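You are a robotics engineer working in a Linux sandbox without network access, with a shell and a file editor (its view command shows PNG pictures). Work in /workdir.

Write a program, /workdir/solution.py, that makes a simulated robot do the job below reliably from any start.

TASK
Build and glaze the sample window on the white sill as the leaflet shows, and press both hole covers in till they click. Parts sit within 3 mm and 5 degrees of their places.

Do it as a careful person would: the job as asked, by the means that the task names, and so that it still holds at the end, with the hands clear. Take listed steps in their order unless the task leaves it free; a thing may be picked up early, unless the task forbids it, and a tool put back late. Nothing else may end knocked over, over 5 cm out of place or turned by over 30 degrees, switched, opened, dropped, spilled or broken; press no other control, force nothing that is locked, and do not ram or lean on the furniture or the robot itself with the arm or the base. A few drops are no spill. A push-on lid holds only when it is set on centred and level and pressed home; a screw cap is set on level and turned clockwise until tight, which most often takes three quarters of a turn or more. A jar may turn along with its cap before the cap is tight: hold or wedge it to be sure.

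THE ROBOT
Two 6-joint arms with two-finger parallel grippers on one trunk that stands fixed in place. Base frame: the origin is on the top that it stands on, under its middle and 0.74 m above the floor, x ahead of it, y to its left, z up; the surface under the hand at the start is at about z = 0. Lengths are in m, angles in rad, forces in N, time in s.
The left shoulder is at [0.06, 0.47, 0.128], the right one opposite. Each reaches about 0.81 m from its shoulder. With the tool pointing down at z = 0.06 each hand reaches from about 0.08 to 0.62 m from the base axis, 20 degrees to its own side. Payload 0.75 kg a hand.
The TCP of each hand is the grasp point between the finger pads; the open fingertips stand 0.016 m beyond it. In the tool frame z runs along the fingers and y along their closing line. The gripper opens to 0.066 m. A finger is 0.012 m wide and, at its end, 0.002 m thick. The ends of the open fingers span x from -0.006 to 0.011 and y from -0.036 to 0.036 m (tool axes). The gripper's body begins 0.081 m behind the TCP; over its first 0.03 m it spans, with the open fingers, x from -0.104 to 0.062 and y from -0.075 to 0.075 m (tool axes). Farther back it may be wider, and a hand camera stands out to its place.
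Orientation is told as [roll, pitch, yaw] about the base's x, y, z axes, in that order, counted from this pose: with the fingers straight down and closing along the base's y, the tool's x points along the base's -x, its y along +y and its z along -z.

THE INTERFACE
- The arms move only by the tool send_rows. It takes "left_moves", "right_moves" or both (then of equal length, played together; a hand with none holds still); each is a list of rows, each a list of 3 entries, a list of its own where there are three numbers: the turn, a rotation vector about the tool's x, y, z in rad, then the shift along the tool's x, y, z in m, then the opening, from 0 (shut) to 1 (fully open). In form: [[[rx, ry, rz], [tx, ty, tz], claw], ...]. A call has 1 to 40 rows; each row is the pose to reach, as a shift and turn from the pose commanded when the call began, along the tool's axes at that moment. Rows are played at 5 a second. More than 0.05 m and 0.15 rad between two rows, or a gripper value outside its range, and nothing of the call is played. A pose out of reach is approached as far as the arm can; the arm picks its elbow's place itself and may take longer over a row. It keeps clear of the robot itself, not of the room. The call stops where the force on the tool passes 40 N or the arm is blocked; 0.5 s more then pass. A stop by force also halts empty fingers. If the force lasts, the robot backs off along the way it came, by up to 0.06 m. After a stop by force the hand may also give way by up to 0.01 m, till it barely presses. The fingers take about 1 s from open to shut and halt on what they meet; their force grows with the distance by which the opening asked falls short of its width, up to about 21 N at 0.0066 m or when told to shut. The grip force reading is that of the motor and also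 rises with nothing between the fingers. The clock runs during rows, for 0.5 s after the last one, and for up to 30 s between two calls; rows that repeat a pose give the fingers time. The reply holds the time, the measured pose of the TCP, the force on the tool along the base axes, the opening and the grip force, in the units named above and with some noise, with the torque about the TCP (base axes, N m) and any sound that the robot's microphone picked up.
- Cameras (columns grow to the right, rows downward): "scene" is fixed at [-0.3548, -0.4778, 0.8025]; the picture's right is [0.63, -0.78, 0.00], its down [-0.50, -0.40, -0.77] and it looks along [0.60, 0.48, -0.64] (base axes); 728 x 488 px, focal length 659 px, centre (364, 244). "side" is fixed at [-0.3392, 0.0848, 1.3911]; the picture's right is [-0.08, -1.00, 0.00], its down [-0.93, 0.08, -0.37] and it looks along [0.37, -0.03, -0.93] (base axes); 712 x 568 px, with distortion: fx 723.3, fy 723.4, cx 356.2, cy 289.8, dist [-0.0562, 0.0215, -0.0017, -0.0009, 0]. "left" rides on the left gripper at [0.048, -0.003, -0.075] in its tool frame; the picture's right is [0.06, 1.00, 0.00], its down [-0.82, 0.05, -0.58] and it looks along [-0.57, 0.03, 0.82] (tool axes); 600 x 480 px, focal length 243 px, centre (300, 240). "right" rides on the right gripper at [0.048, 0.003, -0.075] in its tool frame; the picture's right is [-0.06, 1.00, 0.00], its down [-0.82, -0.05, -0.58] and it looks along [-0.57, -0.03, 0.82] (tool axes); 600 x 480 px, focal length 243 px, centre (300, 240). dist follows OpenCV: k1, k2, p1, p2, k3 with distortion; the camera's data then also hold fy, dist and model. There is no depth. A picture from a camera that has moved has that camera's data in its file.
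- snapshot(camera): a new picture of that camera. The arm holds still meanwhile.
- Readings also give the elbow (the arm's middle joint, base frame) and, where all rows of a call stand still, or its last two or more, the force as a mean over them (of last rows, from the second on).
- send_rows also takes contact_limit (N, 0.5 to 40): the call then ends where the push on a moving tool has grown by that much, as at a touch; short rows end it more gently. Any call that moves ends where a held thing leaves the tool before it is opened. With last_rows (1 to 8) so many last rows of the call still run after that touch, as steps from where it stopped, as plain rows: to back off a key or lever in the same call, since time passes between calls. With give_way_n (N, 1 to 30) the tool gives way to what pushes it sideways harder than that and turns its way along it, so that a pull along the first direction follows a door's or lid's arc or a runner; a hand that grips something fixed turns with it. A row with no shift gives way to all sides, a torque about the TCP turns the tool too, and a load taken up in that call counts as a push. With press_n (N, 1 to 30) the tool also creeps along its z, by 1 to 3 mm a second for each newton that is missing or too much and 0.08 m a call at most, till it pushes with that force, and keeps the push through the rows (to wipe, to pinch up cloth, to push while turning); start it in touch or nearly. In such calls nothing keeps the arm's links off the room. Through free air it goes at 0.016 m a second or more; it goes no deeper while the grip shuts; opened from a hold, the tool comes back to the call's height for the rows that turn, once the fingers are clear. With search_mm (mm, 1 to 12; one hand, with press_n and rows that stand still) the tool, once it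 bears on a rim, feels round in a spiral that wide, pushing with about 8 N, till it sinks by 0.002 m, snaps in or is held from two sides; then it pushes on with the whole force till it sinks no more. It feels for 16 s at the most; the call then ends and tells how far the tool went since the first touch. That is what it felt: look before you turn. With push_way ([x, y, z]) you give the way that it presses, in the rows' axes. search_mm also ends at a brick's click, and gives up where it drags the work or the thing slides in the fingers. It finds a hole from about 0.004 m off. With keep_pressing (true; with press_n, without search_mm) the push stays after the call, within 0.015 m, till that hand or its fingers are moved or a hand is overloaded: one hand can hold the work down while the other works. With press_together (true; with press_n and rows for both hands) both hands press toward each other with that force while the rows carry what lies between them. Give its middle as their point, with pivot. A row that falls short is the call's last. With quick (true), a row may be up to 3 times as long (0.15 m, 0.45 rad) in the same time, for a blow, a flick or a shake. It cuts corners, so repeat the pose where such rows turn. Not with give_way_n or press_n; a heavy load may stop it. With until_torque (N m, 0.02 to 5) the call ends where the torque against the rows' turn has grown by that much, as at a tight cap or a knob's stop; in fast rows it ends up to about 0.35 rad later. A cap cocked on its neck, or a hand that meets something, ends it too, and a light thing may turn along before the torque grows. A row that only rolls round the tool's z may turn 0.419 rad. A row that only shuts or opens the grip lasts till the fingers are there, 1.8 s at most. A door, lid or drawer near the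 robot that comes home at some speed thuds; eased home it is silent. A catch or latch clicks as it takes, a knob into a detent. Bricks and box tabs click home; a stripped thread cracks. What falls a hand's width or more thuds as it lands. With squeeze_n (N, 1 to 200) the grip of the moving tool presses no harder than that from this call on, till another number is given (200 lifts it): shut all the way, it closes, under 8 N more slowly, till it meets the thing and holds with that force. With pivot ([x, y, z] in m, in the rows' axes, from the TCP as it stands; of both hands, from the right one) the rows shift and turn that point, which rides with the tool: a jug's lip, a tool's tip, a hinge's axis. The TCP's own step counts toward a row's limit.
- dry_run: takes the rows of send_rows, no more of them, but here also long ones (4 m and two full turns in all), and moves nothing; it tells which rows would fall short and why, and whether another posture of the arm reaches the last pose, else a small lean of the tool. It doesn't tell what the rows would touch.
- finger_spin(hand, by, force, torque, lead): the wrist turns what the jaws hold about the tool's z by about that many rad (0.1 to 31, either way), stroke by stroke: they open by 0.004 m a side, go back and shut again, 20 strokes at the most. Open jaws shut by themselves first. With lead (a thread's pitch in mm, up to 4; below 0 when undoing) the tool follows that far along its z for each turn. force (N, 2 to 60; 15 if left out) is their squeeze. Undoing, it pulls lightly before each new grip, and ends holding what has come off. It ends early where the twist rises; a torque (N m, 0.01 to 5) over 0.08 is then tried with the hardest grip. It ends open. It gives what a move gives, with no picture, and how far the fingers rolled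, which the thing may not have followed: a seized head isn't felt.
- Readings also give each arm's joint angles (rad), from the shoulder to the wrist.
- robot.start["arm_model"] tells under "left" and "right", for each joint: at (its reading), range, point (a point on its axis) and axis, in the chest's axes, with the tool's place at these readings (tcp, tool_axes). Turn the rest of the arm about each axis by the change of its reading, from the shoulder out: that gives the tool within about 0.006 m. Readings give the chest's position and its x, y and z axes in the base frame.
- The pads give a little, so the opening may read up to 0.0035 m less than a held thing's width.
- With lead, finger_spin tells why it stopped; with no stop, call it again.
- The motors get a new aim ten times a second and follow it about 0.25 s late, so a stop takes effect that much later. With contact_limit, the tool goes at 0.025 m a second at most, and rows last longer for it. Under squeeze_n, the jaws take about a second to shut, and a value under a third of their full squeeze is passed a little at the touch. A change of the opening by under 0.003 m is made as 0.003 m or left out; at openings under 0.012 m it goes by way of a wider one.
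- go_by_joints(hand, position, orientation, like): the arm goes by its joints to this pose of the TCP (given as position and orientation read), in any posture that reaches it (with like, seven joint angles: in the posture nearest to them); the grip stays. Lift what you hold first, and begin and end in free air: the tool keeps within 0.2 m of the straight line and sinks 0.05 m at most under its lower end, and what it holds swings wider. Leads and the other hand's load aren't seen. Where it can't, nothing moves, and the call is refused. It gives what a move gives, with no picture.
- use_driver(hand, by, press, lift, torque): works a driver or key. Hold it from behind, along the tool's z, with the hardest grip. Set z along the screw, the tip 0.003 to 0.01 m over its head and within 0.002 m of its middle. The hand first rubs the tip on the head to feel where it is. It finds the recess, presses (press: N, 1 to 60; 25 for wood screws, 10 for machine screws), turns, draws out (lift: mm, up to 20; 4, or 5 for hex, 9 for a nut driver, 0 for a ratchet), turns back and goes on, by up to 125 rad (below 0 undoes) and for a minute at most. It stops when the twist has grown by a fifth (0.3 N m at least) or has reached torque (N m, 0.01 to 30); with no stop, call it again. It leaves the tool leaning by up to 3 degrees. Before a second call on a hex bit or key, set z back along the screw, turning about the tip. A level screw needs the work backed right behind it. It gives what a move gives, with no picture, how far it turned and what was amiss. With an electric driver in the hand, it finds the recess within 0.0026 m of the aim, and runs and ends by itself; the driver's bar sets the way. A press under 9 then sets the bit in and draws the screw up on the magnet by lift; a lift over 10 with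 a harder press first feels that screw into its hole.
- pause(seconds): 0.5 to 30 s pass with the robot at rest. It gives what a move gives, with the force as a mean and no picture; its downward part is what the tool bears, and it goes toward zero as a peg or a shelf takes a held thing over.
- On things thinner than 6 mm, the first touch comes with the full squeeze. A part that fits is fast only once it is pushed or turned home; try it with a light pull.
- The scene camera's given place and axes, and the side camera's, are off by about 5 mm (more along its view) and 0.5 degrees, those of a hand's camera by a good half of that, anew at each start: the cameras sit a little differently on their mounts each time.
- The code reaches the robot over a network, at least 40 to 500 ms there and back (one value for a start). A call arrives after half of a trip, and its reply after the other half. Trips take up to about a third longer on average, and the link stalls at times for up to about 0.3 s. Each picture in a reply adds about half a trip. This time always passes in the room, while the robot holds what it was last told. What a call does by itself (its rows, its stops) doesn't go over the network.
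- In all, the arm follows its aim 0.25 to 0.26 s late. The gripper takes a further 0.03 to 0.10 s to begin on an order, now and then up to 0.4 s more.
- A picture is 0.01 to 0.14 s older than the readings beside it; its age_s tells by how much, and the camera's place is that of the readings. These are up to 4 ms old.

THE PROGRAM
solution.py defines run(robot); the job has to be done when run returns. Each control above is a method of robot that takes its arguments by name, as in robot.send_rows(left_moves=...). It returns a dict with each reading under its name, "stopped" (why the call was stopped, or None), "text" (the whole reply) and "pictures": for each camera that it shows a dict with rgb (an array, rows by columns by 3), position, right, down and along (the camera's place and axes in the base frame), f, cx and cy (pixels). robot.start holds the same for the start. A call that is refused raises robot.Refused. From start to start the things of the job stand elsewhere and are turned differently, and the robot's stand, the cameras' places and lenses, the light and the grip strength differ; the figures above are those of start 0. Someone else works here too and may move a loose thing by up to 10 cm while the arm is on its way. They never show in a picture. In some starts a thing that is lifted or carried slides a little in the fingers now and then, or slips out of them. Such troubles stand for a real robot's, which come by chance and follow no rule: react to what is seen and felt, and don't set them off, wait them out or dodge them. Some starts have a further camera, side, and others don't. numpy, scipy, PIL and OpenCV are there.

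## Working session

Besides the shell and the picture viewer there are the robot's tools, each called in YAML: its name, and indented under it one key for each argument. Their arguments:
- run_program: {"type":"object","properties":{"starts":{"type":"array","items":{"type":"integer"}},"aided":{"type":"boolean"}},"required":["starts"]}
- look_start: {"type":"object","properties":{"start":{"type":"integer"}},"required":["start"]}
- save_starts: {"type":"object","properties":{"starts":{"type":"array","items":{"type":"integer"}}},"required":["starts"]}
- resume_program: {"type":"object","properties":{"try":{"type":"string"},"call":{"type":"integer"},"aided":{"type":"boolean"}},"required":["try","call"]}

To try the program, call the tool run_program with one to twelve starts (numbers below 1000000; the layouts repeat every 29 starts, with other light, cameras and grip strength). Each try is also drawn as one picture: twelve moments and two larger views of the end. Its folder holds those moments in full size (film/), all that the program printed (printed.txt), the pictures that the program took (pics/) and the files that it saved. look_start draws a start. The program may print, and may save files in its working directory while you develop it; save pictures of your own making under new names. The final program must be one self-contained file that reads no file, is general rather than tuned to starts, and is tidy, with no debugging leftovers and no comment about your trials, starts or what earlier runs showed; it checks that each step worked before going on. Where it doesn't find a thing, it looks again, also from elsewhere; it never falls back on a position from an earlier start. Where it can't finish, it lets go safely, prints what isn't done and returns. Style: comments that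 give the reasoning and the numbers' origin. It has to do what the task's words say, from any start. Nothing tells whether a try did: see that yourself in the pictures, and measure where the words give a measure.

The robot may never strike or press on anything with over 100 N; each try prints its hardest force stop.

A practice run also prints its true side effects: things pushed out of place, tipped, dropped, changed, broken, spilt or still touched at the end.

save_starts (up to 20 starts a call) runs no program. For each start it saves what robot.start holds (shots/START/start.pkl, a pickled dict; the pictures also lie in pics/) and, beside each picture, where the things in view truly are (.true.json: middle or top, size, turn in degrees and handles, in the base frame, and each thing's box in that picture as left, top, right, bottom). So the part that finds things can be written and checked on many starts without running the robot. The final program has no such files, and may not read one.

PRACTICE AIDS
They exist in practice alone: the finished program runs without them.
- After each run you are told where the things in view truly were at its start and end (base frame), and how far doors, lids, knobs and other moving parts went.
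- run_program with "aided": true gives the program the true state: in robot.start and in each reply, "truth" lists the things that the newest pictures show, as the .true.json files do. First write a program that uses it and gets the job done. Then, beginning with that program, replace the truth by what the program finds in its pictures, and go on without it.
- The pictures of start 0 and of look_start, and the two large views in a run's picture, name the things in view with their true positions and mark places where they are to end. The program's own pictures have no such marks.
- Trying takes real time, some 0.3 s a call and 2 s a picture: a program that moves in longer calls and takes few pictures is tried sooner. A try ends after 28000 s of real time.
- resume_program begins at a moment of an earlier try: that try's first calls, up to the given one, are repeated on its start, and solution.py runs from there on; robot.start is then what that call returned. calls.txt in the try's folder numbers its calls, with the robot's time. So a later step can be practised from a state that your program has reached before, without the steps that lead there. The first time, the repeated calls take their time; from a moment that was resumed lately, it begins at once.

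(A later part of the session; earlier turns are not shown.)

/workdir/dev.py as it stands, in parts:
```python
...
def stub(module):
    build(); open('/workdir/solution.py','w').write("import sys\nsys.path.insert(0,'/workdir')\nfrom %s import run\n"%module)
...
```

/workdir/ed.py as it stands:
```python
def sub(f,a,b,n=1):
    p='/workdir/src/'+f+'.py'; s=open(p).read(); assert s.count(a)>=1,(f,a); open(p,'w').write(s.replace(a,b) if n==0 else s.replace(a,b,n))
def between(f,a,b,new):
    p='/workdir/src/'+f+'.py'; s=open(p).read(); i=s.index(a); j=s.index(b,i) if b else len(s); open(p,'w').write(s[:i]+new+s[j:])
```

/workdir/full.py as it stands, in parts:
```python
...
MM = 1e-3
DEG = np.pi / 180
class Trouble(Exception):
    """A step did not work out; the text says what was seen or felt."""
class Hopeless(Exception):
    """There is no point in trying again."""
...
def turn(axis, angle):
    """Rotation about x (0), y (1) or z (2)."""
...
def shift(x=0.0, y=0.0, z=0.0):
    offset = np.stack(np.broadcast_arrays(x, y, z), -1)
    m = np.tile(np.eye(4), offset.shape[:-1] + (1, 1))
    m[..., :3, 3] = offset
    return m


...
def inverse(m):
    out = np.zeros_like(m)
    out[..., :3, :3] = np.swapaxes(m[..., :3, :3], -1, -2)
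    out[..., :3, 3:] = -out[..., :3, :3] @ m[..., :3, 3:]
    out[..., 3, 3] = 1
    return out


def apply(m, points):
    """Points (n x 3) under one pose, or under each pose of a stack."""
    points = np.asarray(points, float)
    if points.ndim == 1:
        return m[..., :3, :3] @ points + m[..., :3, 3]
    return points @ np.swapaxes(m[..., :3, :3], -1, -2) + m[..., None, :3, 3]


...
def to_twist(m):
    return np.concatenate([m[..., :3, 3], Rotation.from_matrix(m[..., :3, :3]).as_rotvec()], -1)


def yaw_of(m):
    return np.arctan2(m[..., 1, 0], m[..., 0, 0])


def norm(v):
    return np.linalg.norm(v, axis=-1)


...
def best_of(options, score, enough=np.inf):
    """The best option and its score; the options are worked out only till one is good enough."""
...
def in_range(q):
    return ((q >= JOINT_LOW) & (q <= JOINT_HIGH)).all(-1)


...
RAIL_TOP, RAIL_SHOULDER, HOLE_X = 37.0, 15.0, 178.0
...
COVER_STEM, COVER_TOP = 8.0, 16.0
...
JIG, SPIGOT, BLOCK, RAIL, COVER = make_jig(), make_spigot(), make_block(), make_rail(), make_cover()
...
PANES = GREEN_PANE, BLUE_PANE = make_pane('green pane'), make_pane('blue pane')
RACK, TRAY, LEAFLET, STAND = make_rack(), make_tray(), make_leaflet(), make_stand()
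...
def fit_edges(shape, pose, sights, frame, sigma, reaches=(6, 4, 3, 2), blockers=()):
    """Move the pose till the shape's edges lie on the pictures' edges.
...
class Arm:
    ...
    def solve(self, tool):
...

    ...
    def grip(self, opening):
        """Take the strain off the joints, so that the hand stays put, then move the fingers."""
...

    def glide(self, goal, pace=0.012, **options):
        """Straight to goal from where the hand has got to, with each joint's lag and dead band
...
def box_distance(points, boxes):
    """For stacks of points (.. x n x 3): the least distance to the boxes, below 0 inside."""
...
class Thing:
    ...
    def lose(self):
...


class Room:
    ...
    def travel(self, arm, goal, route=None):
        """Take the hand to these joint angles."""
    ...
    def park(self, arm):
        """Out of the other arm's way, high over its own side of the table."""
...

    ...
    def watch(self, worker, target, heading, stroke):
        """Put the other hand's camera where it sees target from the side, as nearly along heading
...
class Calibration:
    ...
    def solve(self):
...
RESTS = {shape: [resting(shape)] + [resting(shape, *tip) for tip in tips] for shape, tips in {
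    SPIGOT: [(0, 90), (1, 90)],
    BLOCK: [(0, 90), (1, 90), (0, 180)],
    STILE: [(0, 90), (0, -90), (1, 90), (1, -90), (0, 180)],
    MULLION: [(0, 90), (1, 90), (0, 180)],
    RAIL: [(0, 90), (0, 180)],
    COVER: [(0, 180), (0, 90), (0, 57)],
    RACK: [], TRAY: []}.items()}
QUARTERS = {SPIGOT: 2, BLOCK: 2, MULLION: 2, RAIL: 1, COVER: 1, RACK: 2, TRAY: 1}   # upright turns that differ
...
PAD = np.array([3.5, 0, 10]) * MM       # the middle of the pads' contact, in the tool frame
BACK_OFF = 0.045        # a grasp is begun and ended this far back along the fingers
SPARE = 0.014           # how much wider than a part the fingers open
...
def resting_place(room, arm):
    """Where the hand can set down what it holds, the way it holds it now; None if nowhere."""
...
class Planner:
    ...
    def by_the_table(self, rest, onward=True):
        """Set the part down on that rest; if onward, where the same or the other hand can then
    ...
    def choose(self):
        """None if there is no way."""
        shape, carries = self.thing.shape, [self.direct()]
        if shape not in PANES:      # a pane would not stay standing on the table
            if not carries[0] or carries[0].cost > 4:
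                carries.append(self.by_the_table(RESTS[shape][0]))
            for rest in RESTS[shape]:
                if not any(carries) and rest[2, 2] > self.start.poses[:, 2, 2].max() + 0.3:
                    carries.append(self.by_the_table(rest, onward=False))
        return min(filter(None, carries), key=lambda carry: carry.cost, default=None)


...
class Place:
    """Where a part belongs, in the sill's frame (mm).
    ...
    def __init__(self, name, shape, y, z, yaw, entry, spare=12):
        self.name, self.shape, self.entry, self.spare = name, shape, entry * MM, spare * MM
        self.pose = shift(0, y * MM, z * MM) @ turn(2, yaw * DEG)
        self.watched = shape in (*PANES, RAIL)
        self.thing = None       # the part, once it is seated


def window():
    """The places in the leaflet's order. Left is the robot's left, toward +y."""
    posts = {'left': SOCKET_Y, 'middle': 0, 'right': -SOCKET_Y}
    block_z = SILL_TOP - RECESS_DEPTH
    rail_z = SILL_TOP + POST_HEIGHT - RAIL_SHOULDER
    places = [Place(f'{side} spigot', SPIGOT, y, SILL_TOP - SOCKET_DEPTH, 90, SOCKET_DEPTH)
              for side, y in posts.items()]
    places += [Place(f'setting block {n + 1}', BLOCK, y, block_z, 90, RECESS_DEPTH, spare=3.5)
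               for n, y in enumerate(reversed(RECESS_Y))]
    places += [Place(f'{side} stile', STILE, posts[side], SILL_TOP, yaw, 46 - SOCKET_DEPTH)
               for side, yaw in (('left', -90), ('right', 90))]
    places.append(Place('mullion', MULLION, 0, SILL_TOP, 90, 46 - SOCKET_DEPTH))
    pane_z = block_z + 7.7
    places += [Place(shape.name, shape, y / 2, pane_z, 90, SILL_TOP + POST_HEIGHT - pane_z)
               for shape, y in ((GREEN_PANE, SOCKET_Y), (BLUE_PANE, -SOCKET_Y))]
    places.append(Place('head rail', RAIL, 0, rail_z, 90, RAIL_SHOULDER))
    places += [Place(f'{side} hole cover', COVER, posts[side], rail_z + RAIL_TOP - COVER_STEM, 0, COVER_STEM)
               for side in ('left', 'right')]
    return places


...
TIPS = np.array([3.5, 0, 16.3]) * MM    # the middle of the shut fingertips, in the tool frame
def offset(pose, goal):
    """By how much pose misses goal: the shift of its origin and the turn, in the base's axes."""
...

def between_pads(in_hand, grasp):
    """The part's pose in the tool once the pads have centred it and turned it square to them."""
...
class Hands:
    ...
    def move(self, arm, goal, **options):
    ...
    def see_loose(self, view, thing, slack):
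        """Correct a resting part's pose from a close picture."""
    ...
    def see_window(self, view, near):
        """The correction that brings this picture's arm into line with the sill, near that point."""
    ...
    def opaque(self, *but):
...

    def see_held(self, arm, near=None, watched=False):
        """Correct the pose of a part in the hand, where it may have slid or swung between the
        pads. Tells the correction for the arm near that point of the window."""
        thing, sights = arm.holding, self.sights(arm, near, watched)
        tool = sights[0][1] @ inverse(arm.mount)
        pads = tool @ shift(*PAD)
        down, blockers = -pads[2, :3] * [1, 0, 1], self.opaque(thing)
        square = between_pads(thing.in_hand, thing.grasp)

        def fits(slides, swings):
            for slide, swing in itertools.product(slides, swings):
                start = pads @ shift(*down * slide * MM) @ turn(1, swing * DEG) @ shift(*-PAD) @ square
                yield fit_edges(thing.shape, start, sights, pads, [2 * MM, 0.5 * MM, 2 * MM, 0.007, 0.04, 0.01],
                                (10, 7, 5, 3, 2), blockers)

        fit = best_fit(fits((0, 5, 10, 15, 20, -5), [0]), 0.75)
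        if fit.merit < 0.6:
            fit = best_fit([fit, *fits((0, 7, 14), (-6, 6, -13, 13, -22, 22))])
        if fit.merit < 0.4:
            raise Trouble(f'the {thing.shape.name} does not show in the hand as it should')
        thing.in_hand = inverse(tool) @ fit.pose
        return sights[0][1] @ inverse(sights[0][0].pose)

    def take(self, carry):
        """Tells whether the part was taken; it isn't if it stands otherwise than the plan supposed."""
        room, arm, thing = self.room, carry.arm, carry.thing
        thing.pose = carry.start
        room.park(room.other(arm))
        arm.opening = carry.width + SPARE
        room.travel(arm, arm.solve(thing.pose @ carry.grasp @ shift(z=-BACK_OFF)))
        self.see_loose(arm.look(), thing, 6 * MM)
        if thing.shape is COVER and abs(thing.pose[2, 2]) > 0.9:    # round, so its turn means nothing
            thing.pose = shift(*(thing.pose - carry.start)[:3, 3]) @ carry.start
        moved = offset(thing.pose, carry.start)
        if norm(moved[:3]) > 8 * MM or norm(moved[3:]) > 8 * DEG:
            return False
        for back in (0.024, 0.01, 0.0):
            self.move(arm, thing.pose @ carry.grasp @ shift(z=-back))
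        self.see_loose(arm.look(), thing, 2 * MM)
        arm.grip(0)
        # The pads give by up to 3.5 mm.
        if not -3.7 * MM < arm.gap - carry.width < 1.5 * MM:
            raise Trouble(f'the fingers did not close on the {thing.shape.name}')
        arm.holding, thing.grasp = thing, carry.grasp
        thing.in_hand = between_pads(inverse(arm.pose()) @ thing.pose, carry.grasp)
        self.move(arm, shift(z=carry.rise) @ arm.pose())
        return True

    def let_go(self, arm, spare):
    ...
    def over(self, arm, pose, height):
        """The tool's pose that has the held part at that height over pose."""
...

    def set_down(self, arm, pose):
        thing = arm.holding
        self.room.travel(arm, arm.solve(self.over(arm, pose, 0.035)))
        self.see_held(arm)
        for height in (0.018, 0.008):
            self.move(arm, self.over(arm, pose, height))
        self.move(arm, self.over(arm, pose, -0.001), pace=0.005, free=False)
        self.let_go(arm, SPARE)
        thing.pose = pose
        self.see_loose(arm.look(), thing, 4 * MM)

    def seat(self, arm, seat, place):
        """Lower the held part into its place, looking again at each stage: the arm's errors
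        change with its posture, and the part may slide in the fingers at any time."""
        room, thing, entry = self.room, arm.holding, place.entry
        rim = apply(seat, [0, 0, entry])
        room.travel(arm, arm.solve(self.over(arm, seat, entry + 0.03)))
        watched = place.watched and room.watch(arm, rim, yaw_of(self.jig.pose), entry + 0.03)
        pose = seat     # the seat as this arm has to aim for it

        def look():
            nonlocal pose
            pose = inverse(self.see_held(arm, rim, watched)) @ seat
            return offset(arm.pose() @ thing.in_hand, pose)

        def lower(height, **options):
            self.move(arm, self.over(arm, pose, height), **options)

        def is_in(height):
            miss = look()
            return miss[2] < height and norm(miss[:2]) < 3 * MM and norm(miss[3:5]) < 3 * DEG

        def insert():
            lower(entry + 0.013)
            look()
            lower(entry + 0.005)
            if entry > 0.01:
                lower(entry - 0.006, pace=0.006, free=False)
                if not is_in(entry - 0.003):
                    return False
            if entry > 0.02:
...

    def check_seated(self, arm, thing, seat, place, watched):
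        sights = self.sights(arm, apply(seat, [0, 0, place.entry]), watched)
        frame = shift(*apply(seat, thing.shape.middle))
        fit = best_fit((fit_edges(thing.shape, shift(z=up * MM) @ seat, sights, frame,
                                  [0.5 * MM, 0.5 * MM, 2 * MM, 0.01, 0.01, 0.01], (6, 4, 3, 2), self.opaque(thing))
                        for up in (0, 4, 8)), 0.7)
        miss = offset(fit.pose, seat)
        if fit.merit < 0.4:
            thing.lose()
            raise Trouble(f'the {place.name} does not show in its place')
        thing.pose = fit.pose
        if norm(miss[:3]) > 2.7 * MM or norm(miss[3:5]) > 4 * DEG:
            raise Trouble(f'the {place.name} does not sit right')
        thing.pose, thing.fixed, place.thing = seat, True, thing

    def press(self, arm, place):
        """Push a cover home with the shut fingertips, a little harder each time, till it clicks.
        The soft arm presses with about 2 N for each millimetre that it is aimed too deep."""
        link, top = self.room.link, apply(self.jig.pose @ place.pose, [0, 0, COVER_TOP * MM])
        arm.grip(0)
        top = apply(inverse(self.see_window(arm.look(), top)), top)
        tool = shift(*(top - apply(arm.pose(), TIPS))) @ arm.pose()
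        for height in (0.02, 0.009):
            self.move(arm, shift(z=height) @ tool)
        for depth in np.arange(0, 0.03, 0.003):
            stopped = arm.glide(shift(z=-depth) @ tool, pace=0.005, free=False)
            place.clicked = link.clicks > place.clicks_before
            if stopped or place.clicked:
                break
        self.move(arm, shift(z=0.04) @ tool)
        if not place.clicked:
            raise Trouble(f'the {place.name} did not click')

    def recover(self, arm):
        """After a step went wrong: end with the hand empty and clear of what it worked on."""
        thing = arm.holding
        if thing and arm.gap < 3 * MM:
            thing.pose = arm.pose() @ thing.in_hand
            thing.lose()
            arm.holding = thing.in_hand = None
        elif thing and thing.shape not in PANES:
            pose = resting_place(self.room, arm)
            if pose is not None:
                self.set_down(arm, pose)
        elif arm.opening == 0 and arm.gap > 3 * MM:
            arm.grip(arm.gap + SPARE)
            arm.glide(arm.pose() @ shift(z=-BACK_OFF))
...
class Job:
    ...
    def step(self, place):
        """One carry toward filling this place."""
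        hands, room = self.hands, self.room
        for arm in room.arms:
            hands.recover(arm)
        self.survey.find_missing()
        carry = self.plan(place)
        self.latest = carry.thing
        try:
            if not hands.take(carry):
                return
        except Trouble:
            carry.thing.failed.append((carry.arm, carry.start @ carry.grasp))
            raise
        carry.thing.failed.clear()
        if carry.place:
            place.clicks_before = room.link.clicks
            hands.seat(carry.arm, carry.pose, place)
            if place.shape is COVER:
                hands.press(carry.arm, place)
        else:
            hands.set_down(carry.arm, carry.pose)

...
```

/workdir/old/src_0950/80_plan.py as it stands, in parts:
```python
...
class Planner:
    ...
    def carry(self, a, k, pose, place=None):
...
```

```bash
cd /workdir; python - <<'EOF'
from ed import *
between('90_hands','    def see_held(','    def take(','''    def see_held(self, arm, near=None, watched=False, headroom=1.0):
        """Correct the pose of a part in the hand, where it may have slid down by up to headroom,
        been pushed up or swung between the pads. Tells the correction for the arm near that
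        point of the window."""
        thing, sights = arm.holding, self.sights(arm, near, watched)
        tool, blockers = sights[0][1] @ inverse(arm.mount), self.opaque(thing)
        pads = tool @ shift(*PAD)
        pads = pads @ turn(1, np.arctan2(-pads[2, 0], -pads[2, 2]))     # z as nearly down as the pads allow
        square = inverse(pads) @ tool @ between_pads(thing.in_hand, thing.grasp)
        # One camera's depth is 2 mm unsure, and must not pass for a slide to the side.
        sigma = [(2 if watched else 0.7) * MM, 0.5 * MM, 2 * MM, 0.007, 0.04, 0.01]

        def fits(slides, swings):
            for slide, swing in itertools.product(slides, swings):
                start = pads @ shift(z=slide * MM) @ turn(1, swing * DEG) @ square
                yield fit_edges(thing.shape, start, sights, pads, sigma, (10, 7, 5, 3, 2), blockers)

        def merit(fit):
            """A slide is rare, so it has to fit clearly better; and the pads must still be on the part."""
            moved = to_twist(inverse(pads) @ fit.pose @ inverse(square))
            off_part = box_distance(apply(inverse(fit.pose), pads[None, :3, 3]), thing.shape.bulk)
            if moved[2] > headroom or off_part > 9 * MM:
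                return 0
            return fit.merit - 0.05 * (norm(moved[:3]) > 3 * MM or abs(moved[4]) > 4 * DEG)

        fit, score = best_of(fits((0, 5, 10, 15, 20, -5, -10), [0]), merit, 0.75)
        if score < 0.58:
            fit, score = best_of([fit, *fits((0, 7, 14, -7, -15), (-6, 6, -13, 13, -22, 22))], merit)
        if score < 0.38:
            raise Trouble(f'the {thing.shape.name} does not show in the hand as it should')
        thing.in_hand = inverse(tool) @ fit.pose
        return sights[0][1] @ inverse(sights[0][0].pose)

''')
between('90_hands','    def set_down(','    def check_seated(','''    def set_down(self, arm, pose):
        thing = arm.holding
        self.room.travel(arm, arm.solve(self.over(arm, pose, 0.035)))
        try:
            self.see_held(arm)
        except Trouble:
            # If it has slid, it meets the table early, which only pushes it back up.
            thing.in_hand = inverse(thing.grasp)
        for height in (0.018, 0.008):
            self.move(arm, self.over(arm, pose, height), pace=0.008)
        self.move(arm, self.over(arm, pose, -0.001), pace=0.005, free=False)
        self.let_go(arm, SPARE)
        thing.pose = pose
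        self.see_loose(arm.look(), thing, 4 * MM)

    def seat(self, arm, seat, place):
        """Lower the held part into its place, looking again at each stage: the arm's errors
        change with its posture, and the part may slide in the fingers at any time."""
        room, thing, entry = self.room, arm.holding, place.entry
        rim = apply(seat, [0, 0, entry])
        heights = entry + np.array([0.03, 0.02, 0.013])
        hover = max(heights[in_range(arm.solve(self.over(arm, seat, heights)))], default=heights[-1])
        room.travel(arm, arm.solve(self.over(arm, seat, hover)))
        watched = place.watched and room.watch(arm, rim, yaw_of(self.jig.pose), hover)
        pose = seat     # the seat as this arm has to aim for it

        def miss():
            return offset(arm.pose() @ thing.in_hand, pose)

        def look():
            nonlocal pose
            pose = inverse(self.see_held(arm, rim, watched, max(miss()[2], 0) + 3 * MM)) @ seat

        def is_in(height):
            look()
            return miss()[2] < height and norm(miss()[:2]) < 5 * MM and norm(miss()[3:5]) < 3 * DEG

        def insert(aside):
            def lower(height, **options):
                self.move(arm, shift(*aside) @ self.over(arm, pose, height), **options)

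            def push(height, harder, past, surely_past):
                """A chamfer takes up to 15 N to guide a part in against the joints' friction."""
                lower(height, pace=0.005, free=False)
                if is_in(past):
                    return True
                lower(height - harder, pace=0.005, free=False)
                return is_in(surely_past)

            lower(entry + 0.013)
            look()
            lower(entry + 0.005)
            if entry > 0.01 and not push(entry - 0.006, 0.004, entry - 0.003, entry - 0.005):
                return False
            if entry > 0.02:
                lower(0.016, pace=0.008, free=False)
                look()
            # Pushed hard and this near, it is past every rim; a picture's depth is no surer than that.
            return push(-0.002, 0.003, 1.5 * MM, min(4 * MM, entry / 2))

        look()
        # The pads centre the part along their closing line. Across that the picture may be off by
        # more than the chamfers take up (2 mm), so further tries aim to either side.
        across = np.cross(arm.pose()[:3, 1], Z)
        for aside in (0, 0, 1.8, -1.8, 3.5, -3.5):
            if insert(aside * MM * across):
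                self.let_go(arm, place.spare)
                return self.check_seated(arm, thing, seat, place, watched)
            self.move(arm, shift(z=min(entry + 0.02, hover) - miss()[2]) @ arm.pose())
            look()
        raise Trouble(f'the {place.name} does not go in')

''')
between('90_hands','    def press(',None,'''    def press(self, arm, place):
        """Push a cover home with the shut fingertips, a little harder each time, till it clicks.
        The soft arm presses with about 2 N for each millimetre that it is aimed too deep."""
        link, top = self.room.link, apply(self.jig.pose @ place.pose, [0, 0, COVER_TOP * MM])
        arm.grip(0)
        aim = apply(inverse(self.see_window(arm.look(), top)), top)
        tool = shift(*(aim - apply(arm.pose(), TIPS))) @ arm.pose()
        for height in (0.018, 0.007):
            self.move(arm, shift(z=height) @ tool)
        for depth in np.arange(0.002, 0.033, 0.003):
            stopped = arm.glide(shift(z=-depth) @ tool, pace=0.005, free=False)
            if stopped or link.clicks > place.clicks_before:
                break
        self.move(arm, shift(z=0.035) @ tool)

    def recover(self, arm):
        """After a step went wrong: end with the hand empty and clear of what it worked on."""
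        thing = arm.holding
        if thing and arm.gap < 3 * MM:
            thing.pose = arm.pose() @ thing.in_hand
            thing.lose()
            arm.holding = thing.in_hand = None
        elif thing:
            pose = resting_place(self.room, arm)
            if pose is None:
                raise Hopeless(f'there is no room to set the {thing.shape.name} down')
            self.set_down(arm, pose)
        elif arm.opening == 0 and arm.gap > 3 * MM:
            arm.grip(arm.gap + SPARE)
            arm.glide(arm.pose() @ shift(z=-BACK_OFF))
''')
sub('85_places','''        self.thing = None       # the part, once it is seated
''','''        self.thing = None       # the part, once it is seated
        self.clicks_before = 0  # how many clicks had been heard when it was brought
        self.done = False
''')
sub('85_places','''    places += [Place(f'{side} hole cover', COVER, posts[side], rail_z + RAIL_TOP - COVER_STEM, 0, COVER_STEM)
''','''    # Till it is pressed, a cover rests on its catch, 2 mm short of home.
    places += [Place(f'{side} hole cover', COVER, posts[side], rail_z + RAIL_TOP - COVER_STEM + 2, 0, COVER_STEM - 2)
''')
sub('65_find','''    RACK: [], TRAY: []}''','''    GREEN_PANE: [], BLUE_PANE: [], RACK: [], TRAY: []}''')
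between('80_plan','        if shape not in PANES:      # a pane','        return min(filter','''        # A pane stands on the bare table only as long as nothing touches it, so that is a last resort.
        if not carries[0] or (carries[0].cost > 4 and shape not in PANES):
            carries.append(self.by_the_table(RESTS[shape][0]))
        for rest in RESTS[shape]:
            if not any(carries) and rest[2, 2] > self.start.poses[:, 2, 2].max() + 0.3:
                carries.append(self.by_the_table(rest, onward=False))
''')
between('95_job','        if carry.place:',None,'''        if not carry.place:
            return hands.set_down(carry.arm, carry.pose)
        place.clicks_before = room.link.clicks
        hands.seat(carry.arm, carry.pose, place)
        for _ in range(3):
            if place.shape is COVER and room.link.clicks == place.clicks_before:
                hands.press(carry.arm, place)
        place.done = place.shape is not COVER or room.link.clicks > place.clicks_before

    def fill(self, place):
        for _ in range(12):
            if place.thing:
                return
            try:
                self.step(place)
            except Trouble as trouble:
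                print(f'{place.name}: {trouble}')
        if not place.thing:
            raise Hopeless(f'the {place.name} could not be seated')

    def finish(self):
        for arm in self.room.arms:
            try:
                self.hands.recover(arm)
                self.room.park(arm)
            except (Trouble, Hopeless) as trouble:
                print(f'The {arm.side} hand could not be put away: {trouble}')

    def run(self):
        try:
            if self.survey.calibration is None:
                self.survey.run()
            for place in self.places:
                self.fill(place)
        except (Trouble, Hopeless) as trouble:
            print(f'Stopped: {trouble}')
        finally:
            self.finish()
        undone = [place.name for place in self.places if not place.done]
        print('Not done: ' + ', '.join(undone) if undone else 'The window is built and both covers have clicked.')


def run(robot):
    Job(robot).run()
''')
EOF
cat p1.py; timeout 500 python p1.py 11 12 3
```

```text
# planner on all layouts with true poses
import dev; dev.build()
import full,tr,time,sys,os,pickle
from full import *
Arm.allowed=lambda s,g: norm(apply(g,SLIDE)[...,:2]-s.shoulder[:2]).min()>.1
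def world(k):
    room=Room(dev.Still(tr.start(k))); s=Survey(room); f=f'v/jig{k}.npy'
    if not os.path.exists(f): s.first_look(); np.save(f,s.jig.pose)
    s.jig.pose=np.load(f)
    for t in tr.things(k):
        if t['name']=='leaflet': s.leaflet.pose=shift(*t['centre'][:2])@turn(2,(t['yaw']+90)*DEG)@shift(-.0965)
    for sh,p in dev.truth(full,tr.things(k)): next(t for t in s.parts if t.shape is sh and t.pose is None).pose=p
    g=[t for t in s.parts if t.shape is GREEN_PANE and t.pose is not None]
    if g: s.rack.pose=flat_pose(g[0].pose[0,3]+.03,g[0].pose[1,3],0)
    return room,s
def desc(cy): return '%s%d'%(cy.arm.side[0].upper(),np.sign(cy.grasp[2,0])*np.arccos(-(cy.pose@cy.grasp)[2,2].clip(-1,1))/DEG+.01)
if __name__=='__main__':
  for k in map(int,sys.argv[1:]):
    room,s=world(k); t0=time.time(); out=[]
    for pl in window():
        c=[t for t in s.parts if t.shape is pl.shape and not t.fixed and t.pose is not None]
        if not c: out.append('missing'); continue
        t=max(c,key=lambda t:t.pose[1,3]); seat=s.jig.pose@pl.pose; o=''
        for n in range(3):
            cy=Planner(room,t,pl,seat).choose()
            if cy is None: o+='FAIL(%.0f,%.0f)'%tuple(t.pose[:2,3]*1e3); break
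            o+=desc(cy); t.pose=cy.pose
            if cy.place: break
            o+='>'
        t.pose=seat; t.fixed=True; out.append(o)
    print(k,'%.0fs'%(time.time()-t0),' '.join(out),flush=True)
11 8s R22 R-7 R0 L-14 L7 L-14>R-7 R-29 R30 R0 R0 L-14 L0>R15 R15 L-22 R15
12 8s R-22 R0 R7 L0 L15 L22>R0 R-22 R22>L0 R0 R0 L15 L0>R-14 R-7 R30 R0
3 7s L-37 R-14 R0 L7 L7 L0 L15 R0>L-14 R7 R-22 L0 L-14 L0 R0>L0 R0
```

```bash
cd /workdir; echo null > from.json; python -c "import dev; dev.stub('y1')"
```

```text
(no output)
```

run_program:
  starts: [1,3,4,6,7,9,11,12]
  aided: true

```text
start 1: the program ran to its end; ended at 917 s after 524 calls; force stops 0; side effects: none; picture: runs/026_start1/film.png
truly, at the start (base frame, m): frame spigot middle [0.484, -0.149, 0.023], turned 140.0 degrees; white window stile middle [0.439, 0.007, 0.052], turned -113.0 degrees; frame spigot middle [0.294, -0.27, 0.023], turned 11.0 degrees; white window mullion middle [0.112, 0.103, 0.052], turned -136.0 degrees; frame spigot middle [0.066, -0.271, 0.023], turned 25.0 degrees; white window stile middle [0.454, -0.276, 0.052], turned -69.0 degrees; blue setting block middle [0.162, 0.283, 0.009], turned -40.0 degrees; blue setting block middle [0.281, 0.158, 0.009], turned 106.0 degrees; blue setting block middle [0.267, 0.105, 0.009], turned 62.0 degrees; blue setting block middle [0.43, -0.063, 0.009], turned -174.0 degrees; green tinted pane middle [0.371, 0.365, 0.055], turned -90.0 degrees; blue tinted pane middle [0.431, 0.365, 0.055], turned -90.0 degrees; white head rail middle [0.213, 0.039, 0.019], turned -91.0 degrees; black hole cover middle [0.274, -0.046, 0.008], turned -149.0 degrees; black hole cover middle [0.474, -0.071, 0.008], turned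 98.0 degrees; leaflet middle [0.617, -0.04, 0.133], turned -89.0 degrees
truly, at the end (base frame, m): frame spigot middle [0.341, 0.198, 0.043], turned -90.0 degrees; white window stile middle [0.341, 0.194, 0.092], turned -90.0 degrees; frame spigot middle [0.341, 0.02, 0.043], turned 90.0 degrees; white window mullion middle [0.341, 0.021, 0.092], turned 90.0 degrees; frame spigot middle [0.341, -0.158, 0.043], turned -90.0 degrees; white window stile middle [0.342, -0.153, 0.092], turned 90.0 degrees; blue setting block middle [0.341, 0.146, 0.044], turned -90.0 degrees; blue setting block middle [0.341, 0.072, 0.044], turned 90.0 degrees; blue setting block middle [0.341, -0.032, 0.044], turned -90.0 degrees; blue setting block middle [0.341, -0.106, 0.044], turned -90.0 degrees; green tinted pane middle [0.342, 0.11, 0.092], turned -90.0 degrees; blue tinted pane middle [0.341, -0.069, 0.092], turned -90.0 degrees; white head rail middle [0.341, 0.021, 0.148], turned 90.0 degrees; black hole cover middle [0.339, 0.198, 0.171], turned -141.0 degrees; black hole cover middle [0.474, -0.071, 0.008], turned 98.0 degrees
left hole cover: the left hole cover does not show in its place
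Stopped: the hole cover is nowhere to be seen
Not done: left hole cover, right hole cover

start 3: the program ran to its end; ended at 792 s after 518 calls; force stops 0; side effects: none; picture: runs/026_start3/film.png
truly, at the start (base frame, m): frame spigot middle [0.241, -0.238, 0.023], turned 121.0 degrees; white window stile middle [0.344, -0.331, 0.052], turned 7.0 degrees; frame spigot middle [0.347, -0.179, 0.023], turned -140.0 degrees; white window mullion middle [0.259, -0.451, 0.052], turned 91.0 degrees; frame spigot middle [0.025, -0.227, 0.023], turned -122.0 degrees; white window stile middle [-0.008, -0.338, 0.052], turned -160.0 degrees; blue setting block middle [0.478, 0.491, 0.009], turned -5.0 degrees; blue setting block middle [0.151, 0.313, 0.009], turned 163.0 degrees; blue setting block middle [0.394, 0.183, 0.009], turned -70.0 degrees; blue setting block middle [0.402, 0.077, 0.009], turned -93.0 degrees; green tinted pane middle [0.321, 0.415, 0.055], turned -90.0 degrees; blue tinted pane middle [0.381, 0.415, 0.055], turned -90.0 degrees; white head rail middle [0.178, 0.058, 0.019], turned 100.0 degrees; black hole cover middle [0.308, -0.236, 0.008], turned -147.0 degrees; black hole cover middle [0.246, -0.309, 0.008], turned 71.0 degrees; leaflet middle [0.543, 0.062, 0.133], turned -89.0 degrees
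truly, at the end (base frame, m): frame spigot middle [0.291, -0.108, 0.043], turned -90.0 degrees; white window stile middle [0.292, 0.244, 0.092], turned -90.0 degrees; frame spigot middle [0.291, 0.248, 0.043], turned -90.0 degrees; white window mullion middle [0.292, 0.07, 0.092], turned -90.0 degrees; frame spigot middle [0.291, 0.07, 0.043], turned 90.0 degrees; white window stile middle [0.291, -0.104, 0.092], turned 90.0 degrees; blue setting block middle [0.292, 0.196, 0.044], turned -90.0 degrees; blue setting block middle [0.291, 0.122, 0.044], turned -90.0 degrees; blue setting block middle [0.291, 0.017, 0.044], turned -90.0 degrees; blue setting block middle [0.291, -0.057, 0.044], turned -90.0 degrees; green tinted pane middle [0.292, 0.16, 0.092], turned -90.0 degrees; blue tinted pane middle [0.292, -0.021, 0.092], turned -90.0 degrees; white head rail middle [0.292, 0.07, 0.148], turned 90.0 degrees; black hole cover middle [0.292, 0.248, 0.167], turned -103.0 degrees; black hole cover middle [0.291, -0.108, 0.167], turned 167.0 degrees
The window is built and both covers have clicked.

start 4: the program ran to its end; ended at 728 s after 537 calls; force stops 0; side effects: none; picture: runs/026_start4/film.png
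truly, at the start (base frame, m): frame spigot middle [0.497, -0.313, 0.023], turned -10.0 degrees; white window stile middle [0.179, -0.307, 0.052], turned 35.0 degrees; frame spigot middle [0.276, -0.393, 0.023], turned -55.0 degrees; white window mullion middle [0.445, 0.097, 0.052], turned -48.0 degrees; frame spigot middle [0.448, -0.126, 0.023], turned 109.0 degrees; white window stile middle [0.175, -0.005, 0.052], turned 0.0 degrees; blue setting block middle [0.124, 0.353, 0.009], turned 162.0 degrees; blue setting block middle [0.233, 0.117, 0.009], turned 78.0 degrees; blue setting block middle [0.094, 0.266, 0.009], turned -109.0 degrees; blue setting block middle [0.143, 0.282, 0.009], turned 116.0 degrees; green tinted pane middle [0.371, 0.365, 0.055], turned -90.0 degrees; blue tinted pane middle [0.431, 0.365, 0.055], turned -90.0 degrees; white head rail middle [0.107, -0.044, 0.019], turned -93.0 degrees; black hole cover middle [0.211, -0.179, 0.008], turned -33.0 degrees; black hole cover middle [0.298, -0.3, 0.008], turned 44.0 degrees; leaflet middle [0.615, 0.02, 0.133], turned -90.0 degrees
truly, at the end (base frame, m): frame spigot middle [0.341, 0.02, 0.043], turned -90.0 degrees; white window stile middle [0.342, -0.154, 0.092], turned 90.0 degrees; frame spigot middle [0.341, -0.158, 0.043], turned 90.0 degrees; white window mullion middle [0.342, 0.019, 0.092], turned -90.0 degrees; white window stile middle [0.341, 0.193, 0.092], turned -90.0 degrees; blue setting block middle [0.341, 0.145, 0.044], turned 90.0 degrees; blue setting block middle [0.341, -0.106, 0.044], turned -90.0 degrees; blue setting block middle [0.341, -0.032, 0.044], turned 90.0 degrees; blue setting block middle [0.341, 0.071, 0.044], turned -90.0 degrees; green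 tinted pane middle [0.341, 0.109, 0.092], turned -90.0 degrees; blue tinted pane middle [0.342, -0.068, 0.092], turned -90.0 degrees; white head rail middle [0.342, 0.02, 0.148], turned 90.0 degrees; black hole cover middle [0.341, 0.198, 0.167], turned 99.0 degrees; black hole cover middle [0.342, -0.158, 0.167], turned 118.0 degrees
The window is built and both covers have clicked.

start 6: the program ran to its end; ended at 773 s after 616 calls; force stops 0; side effects: none; picture: runs/026_start6/film.png
truly, at the start (base frame, m): frame spigot middle [0.065, -0.267, 0.023], turned -11.0 degrees; white window stile middle [0.152, -0.228, 0.052], turned -174.0 degrees; frame spigot middle [0.33, -0.436, 0.023], turned -101.0 degrees; white window mullion middle [0.134, -0.13, 0.052], turned 70.0 degrees; frame spigot middle [0.366, -0.265, 0.023], turned -33.0 degrees; white window stile middle [0.483, -0.273, 0.052], turned 157.0 degrees; blue setting block middle [0.462, 0.254, 0.009], turned 34.0 degrees; blue setting block middle [0.214, 0.271, 0.009], turned 8.0 degrees; blue setting block middle [0.176, 0.18, 0.009], turned 10.0 degrees; blue setting block middle [0.2, 0.434, 0.009], turned 76.0 degrees; green tinted pane middle [0.371, 0.365, 0.055], turned -90.0 degrees; blue tinted pane middle [0.431, 0.365, 0.055], turned -90.0 degrees; white head rail middle [0.238, -0.009, 0.019], turned -89.0 degrees; black hole cover middle [0.17, -0.326, 0.008], turned 157.0 degrees; black hole cover middle [0.449, -0.006, 0.008], turned -60.0 degrees; leaflet middle [0.606, -0.007, 0.133], turned -90.0 degrees
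truly, at the end (base frame, m): frame spigot middle [0.341, 0.198, 0.043], turned -90.0 degrees; white window stile middle [0.341, 0.194, 0.092], turned -90.0 degrees; frame spigot middle [0.341, -0.158, 0.043], turned -90.0 degrees; white window mullion middle [0.341, 0.02, 0.092], turned 90.0 degrees; frame spigot middle [0.341, 0.02, 0.043], turned -90.0 degrees; white window stile middle [0.342, -0.154, 0.092], turned 90.0 degrees; blue setting block middle [0.341, -0.032, 0.044], turned -90.0 degrees; blue setting block middle [0.341, 0.072, 0.044], turned -90.0 degrees; blue setting block middle [0.341, -0.106, 0.044], turned -90.0 degrees; blue setting block middle [0.342, 0.145, 0.044], turned 90.0 degrees; green tinted pane middle [0.341, 0.11, 0.092], turned -90.0 degrees; blue tinted pane middle [0.342, -0.069, 0.092], turned 90.0 degrees; white head rail middle [0.341, 0.02, 0.148], turned -90.0 degrees; black hole cover middle [0.342, -0.158, 0.167], turned -28.0 degrees; black hole cover middle [0.341, 0.198, 0.167], turned -75.0 degrees
The window is built and both covers have clicked.

start 7: the program ran to its end; ended at 261 s after 124 calls; force stops 0; side effects: none; picture: runs/026_start7/film.png
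truly, at the start (base frame, m): frame spigot middle [0.164, -0.352, 0.023], turned -97.0 degrees; white window stile middle [0.292, -0.279, 0.052], turned -111.0 degrees; frame spigot middle [0.403, -0.043, 0.023], turned -128.0 degrees; white window mullion middle [0.445, -0.109, 0.052], turned 164.0 degrees; frame spigot middle [0.254, -0.118, 0.023], turned 49.0 degrees; white window stile middle [0.521, -0.227, 0.052], turned 105.0 degrees; blue setting block middle [0.216, 0.388, 0.009], turned -1.0 degrees; blue setting block middle [0.316, 0.447, 0.009], turned -55.0 degrees; blue setting block middle [0.246, 0.147, 0.009], turned 115.0 degrees; blue setting block middle [0.213, 0.293, 0.009], turned 168.0 degrees; green tinted pane middle [0.371, 0.365, 0.055], turned -90.0 degrees; blue tinted pane middle [0.431, 0.365, 0.055], turned -90.0 degrees; white head rail middle [0.159, -0.016, 0.019], turned -96.0 degrees; black hole cover middle [0.245, -0.171, 0.008], turned 44.0 degrees; black hole cover middle [0.435, -0.448, 0.008], turned -100.0 degrees; leaflet middle [0.617, 0.033, 0.133], turned -88.0 degrees
truly, at the end (base frame, m): frame spigot middle [0.341, 0.02, 0.043], turned 90.0 degrees; white window stile middle [0.292, -0.279, 0.052], turned -111.0 degrees; frame spigot middle [0.46, -0.085, 0.023], turned -110.0 degrees; white window mullion middle [0.444, -0.11, 0.052], turned 161.0 degrees; frame spigot middle [0.341, 0.198, 0.043], turned 90.0 degrees; white window stile middle [0.521, -0.227, 0.052], turned 105.0 degrees; blue setting block middle [0.216, 0.388, 0.009], turned -1.0 degrees; blue setting block middle [0.316, 0.447, 0.009], turned -55.0 degrees; blue setting block middle [0.246, 0.147, 0.009], turned 115.0 degrees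; blue setting block middle [0.213, 0.293, 0.009], turned 168.0 degrees; green tinted pane middle [0.371, 0.365, 0.055], turned -90.0 degrees; blue tinted pane middle [0.431, 0.365, 0.055], turned -90.0 degrees; white head rail middle [0.159, -0.016, 0.019], turned -96.0 degrees; black hole cover middle [0.245, -0.171, 0.008], turned 44.0 degrees; black hole cover middle [0.435, -0.448, 0.008], turned -100.0 degrees
left spigot: stopped in row 9 (left hand): the held thing left the tool; the commanded pose is now the measured one
Stopped: no hand can bring the right spigot to its place
Not done: right spigot, setting block 1, setting block 2, setting block 3, setting block 4, left stile, right stile, mullion, green pane, blue pane, head rail, left hole cover, right hole cover

start 9: the program ran to its end; ended at 903 s after 760 calls; force stops 0; side effects: none; picture: runs/026_start9/film.png
truly, at the start (base frame, m): frame spigot middle [0.396, -0.092, 0.023], turned 174.0 degrees; white window stile middle [0.415, 0.012, 0.052], turned -16.0 degrees; frame spigot middle [0.225, -0.047, 0.023], turned -125.0 degrees; white window mullion middle [0.388, 0.2, 0.052], turned 5.0 degrees; frame spigot middle [0.041, -0.334, 0.023], turned -38.0 degrees; white window stile middle [0.335, -0.28, 0.052], turned -171.0 degrees; blue setting block middle [0.124, 0.334, 0.009], turned 99.0 degrees; blue setting block middle [0.177, 0.298, 0.009], turned 134.0 degrees; blue setting block middle [0.497, 0.375, 0.009], turned 123.0 degrees; blue setting block middle [0.099, 0.107, 0.009], turned -127.0 degrees; green tinted pane middle [0.321, 0.415, 0.055], turned -90.0 degrees; blue tinted pane middle [0.381, 0.415, 0.055], turned -90.0 degrees; white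 head rail middle [0.171, 0.07, 0.019], turned -89.0 degrees; black hole cover middle [0.278, -0.215, 0.008], turned -164.0 degrees; black hole cover middle [-0.002, -0.165, 0.008], turned 88.0 degrees; leaflet middle [0.565, 0.093, 0.133], turned -90.0 degrees
truly, at the end (base frame, m): frame spigot middle [0.291, 0.07, 0.043], turned -90.0 degrees; white window stile middle [0.291, 0.244, 0.092], turned -90.0 degrees; frame spigot middle [0.291, 0.248, 0.043], turned 90.0 degrees; white window mullion middle [0.291, 0.071, 0.092], turned 90.0 degrees; frame spigot middle [0.291, -0.108, 0.043], turned -90.0 degrees; white window stile middle [0.291, -0.103, 0.092], turned 90.0 degrees; blue setting block middle [0.292, 0.122, 0.044], turned -90.0 degrees; blue setting block middle [0.291, 0.018, 0.044], turned -90.0 degrees; blue setting block middle [0.291, 0.196, 0.044], turned 90.0 degrees; blue setting block middle [0.291, -0.056, 0.044], turned -90.0 degrees; green tinted pane middle [0.291, 0.161, 0.092], turned 90.0 degrees; blue tinted pane middle [0.292, -0.019, 0.092], turned 90.0 degrees; white head rail middle [0.291, 0.071, 0.148], turned -90.0 degrees; black hole cover middle [0.291, -0.107, 0.167], turned -70.0 degrees; black hole cover middle [0.29, 0.249, 0.167], turned 51.0 degrees
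green pane: the green pane does not go in
The window is built and both covers have clicked.

start 11: the program ran to its end; ended at 818 s after 587 calls; force stops 0; side effects: none; picture: runs/026_start11/film.png
truly, at the start (base frame, m): frame spigot middle [0.282, -0.396, 0.023], turned -130.0 degrees; white window stile middle [0.377, -0.615, 0.052], turned -35.0 degrees; frame spigot middle [0.137, -0.328, 0.023], turned 169.0 degrees; white window mullion middle [0.358, -0.505, 0.052], turned 135.0 degrees; frame spigot middle [0.435, -0.189, 0.023], turned -26.0 degrees; white window stile middle [0.105, -0.269, 0.052], turned 170.0 degrees; blue setting block middle [0.445, 0.095, 0.009], turned -40.0 degrees; blue setting block middle [0.267, 0.201, 0.009], turned -29.0 degrees; blue setting block middle [0.43, 0.159, 0.009], turned -93.0 degrees; blue setting block middle [0.616, 0.237, 0.009], turned 56.0 degrees; green tinted pane middle [0.371, 0.265, 0.055], turned -90.0 degrees; blue tinted pane middle [0.431, 0.265, 0.055], turned -90.0 degrees; white head rail middle [0.23, -0.116, 0.019], turned -90.0 degrees; black hole cover middle [0.129, -0.164, 0.008], turned 2.0 degrees; black hole cover middle [0.165, -0.556, 0.008], turned 165.0 degrees; leaflet middle [0.601, -0.112, 0.133], turned -92.0 degrees
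truly, at the end (base frame, m): frame spigot middle [0.341, -0.258, 0.043], turned -90.0 degrees; white window stile middle [0.341, -0.253, 0.092], turned 90.0 degrees; frame spigot middle [0.341, -0.08, 0.043], turned 90.0 degrees; white window mullion middle [0.342, -0.08, 0.092], turned 90.0 degrees; frame spigot middle [0.341, 0.098, 0.043], turned 90.0 degrees; white window stile middle [0.342, 0.094, 0.092], turned -90.0 degrees; blue setting block middle [0.341, -0.206, 0.044], turned 90.0 degrees; blue setting block middle [0.341, -0.028, 0.044], turned -90.0 degrees; blue setting block middle [0.341, -0.132, 0.044], turned -90.0 degrees; blue setting block middle [0.341, 0.046, 0.044], turned -90.0 degrees; green tinted pane middle [0.341, 0.008, 0.092], turned -90.0 degrees; blue tinted pane middle [0.341, -0.169, 0.092], turned 90.0 degrees; white head rail middle [0.342, -0.08, 0.148], turned -90.0 degrees; black hole cover middle [0.342, 0.098, 0.167], turned 56.0 degrees; black hole cover middle [0.341, -0.258, 0.167], turned -147.0 degrees
left spigot: out of reach
The window is built and both covers have clicked.

start 12: the program ran to its end; ended at 804 s after 404 calls; force stops 0; side effects: none; picture: runs/026_start12/film.png
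truly, at the start (base frame, m): frame spigot middle [0.438, -0.141, 0.023], turned -141.0 degrees; white window stile middle [0.186, -0.355, 0.052], turned -104.0 degrees; frame spigot middle [0.232, -0.214, 0.023], turned 45.0 degrees; white window mullion middle [0.265, -0.384, 0.052], turned 163.0 degrees; frame spigot middle [0.171, -0.292, 0.023], turned 75.0 degrees; white window stile middle [0.281, -0.513, 0.052], turned -89.0 degrees; blue setting block middle [0.185, 0.316, 0.009], turned 82.0 degrees; blue setting block middle [0.6, 0.208, 0.009], turned -93.0 degrees; blue setting block middle [0.425, 0.081, 0.009], turned -51.0 degrees; blue setting block middle [0.482, 0.179, 0.009], turned -43.0 degrees; green tinted pane middle [0.371, 0.265, 0.055], turned -90.0 degrees; blue tinted pane middle [0.431, 0.265, 0.055], turned -90.0 degrees; white head rail middle [0.195, 0.068, 0.019], turned 80.0 degrees; black hole cover middle [0.35, -0.41, 0.008], turned 40.0 degrees; black hole cover middle [0.429, -0.314, 0.008], turned -146.0 degrees; leaflet middle [0.581, -0.139, 0.133], turned -87.0 degrees
truly, at the end (base frame, m): white window stile middle [0.186, -0.355, 0.052], turned -104.0 degrees; frame spigot middle [0.341, -0.08, 0.043], turned 90.0 degrees; white window mullion middle [0.265, -0.384, 0.052], turned 163.0 degrees; frame spigot middle [0.341, -0.258, 0.043], turned -90.0 degrees; white window stile middle [0.281, -0.513, 0.052], turned -89.0 degrees; blue setting block middle [0.341, 0.045, 0.044], turned 90.0 degrees; blue setting block middle [0.341, -0.028, 0.044], turned -90.0 degrees; blue setting block middle [0.34, -0.206, 0.046], turned 91.0 degrees; blue setting block middle [0.341, -0.133, 0.044], turned -90.0 degrees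; green tinted pane middle [0.371, 0.265, 0.055], turned -90.0 degrees; blue tinted pane middle [0.431, 0.265, 0.055], turned -90.0 degrees; white head rail middle [0.195, 0.068, 0.019], turned 80.0 degrees; black hole cover middle [0.35, -0.41, 0.008], turned 40.0 degrees; black hole cover middle [0.429, -0.314, 0.008], turned -146.0 degrees; tongued end channel middle [0.251, 0.756, 0.043], turned -86.0 degrees; leaflet middle [0.581, -0.139, 0.133], turned -87.0 degrees
left spigot: out of reach
setting block 4: out of reach
setting block 4: the setting block is not where it was
Stopped: the setting block is nowhere to be seen
Not done: setting block 4, left stile, right stile, mullion, green pane, blue pane, head rail, left hole cover, right hole cover
```

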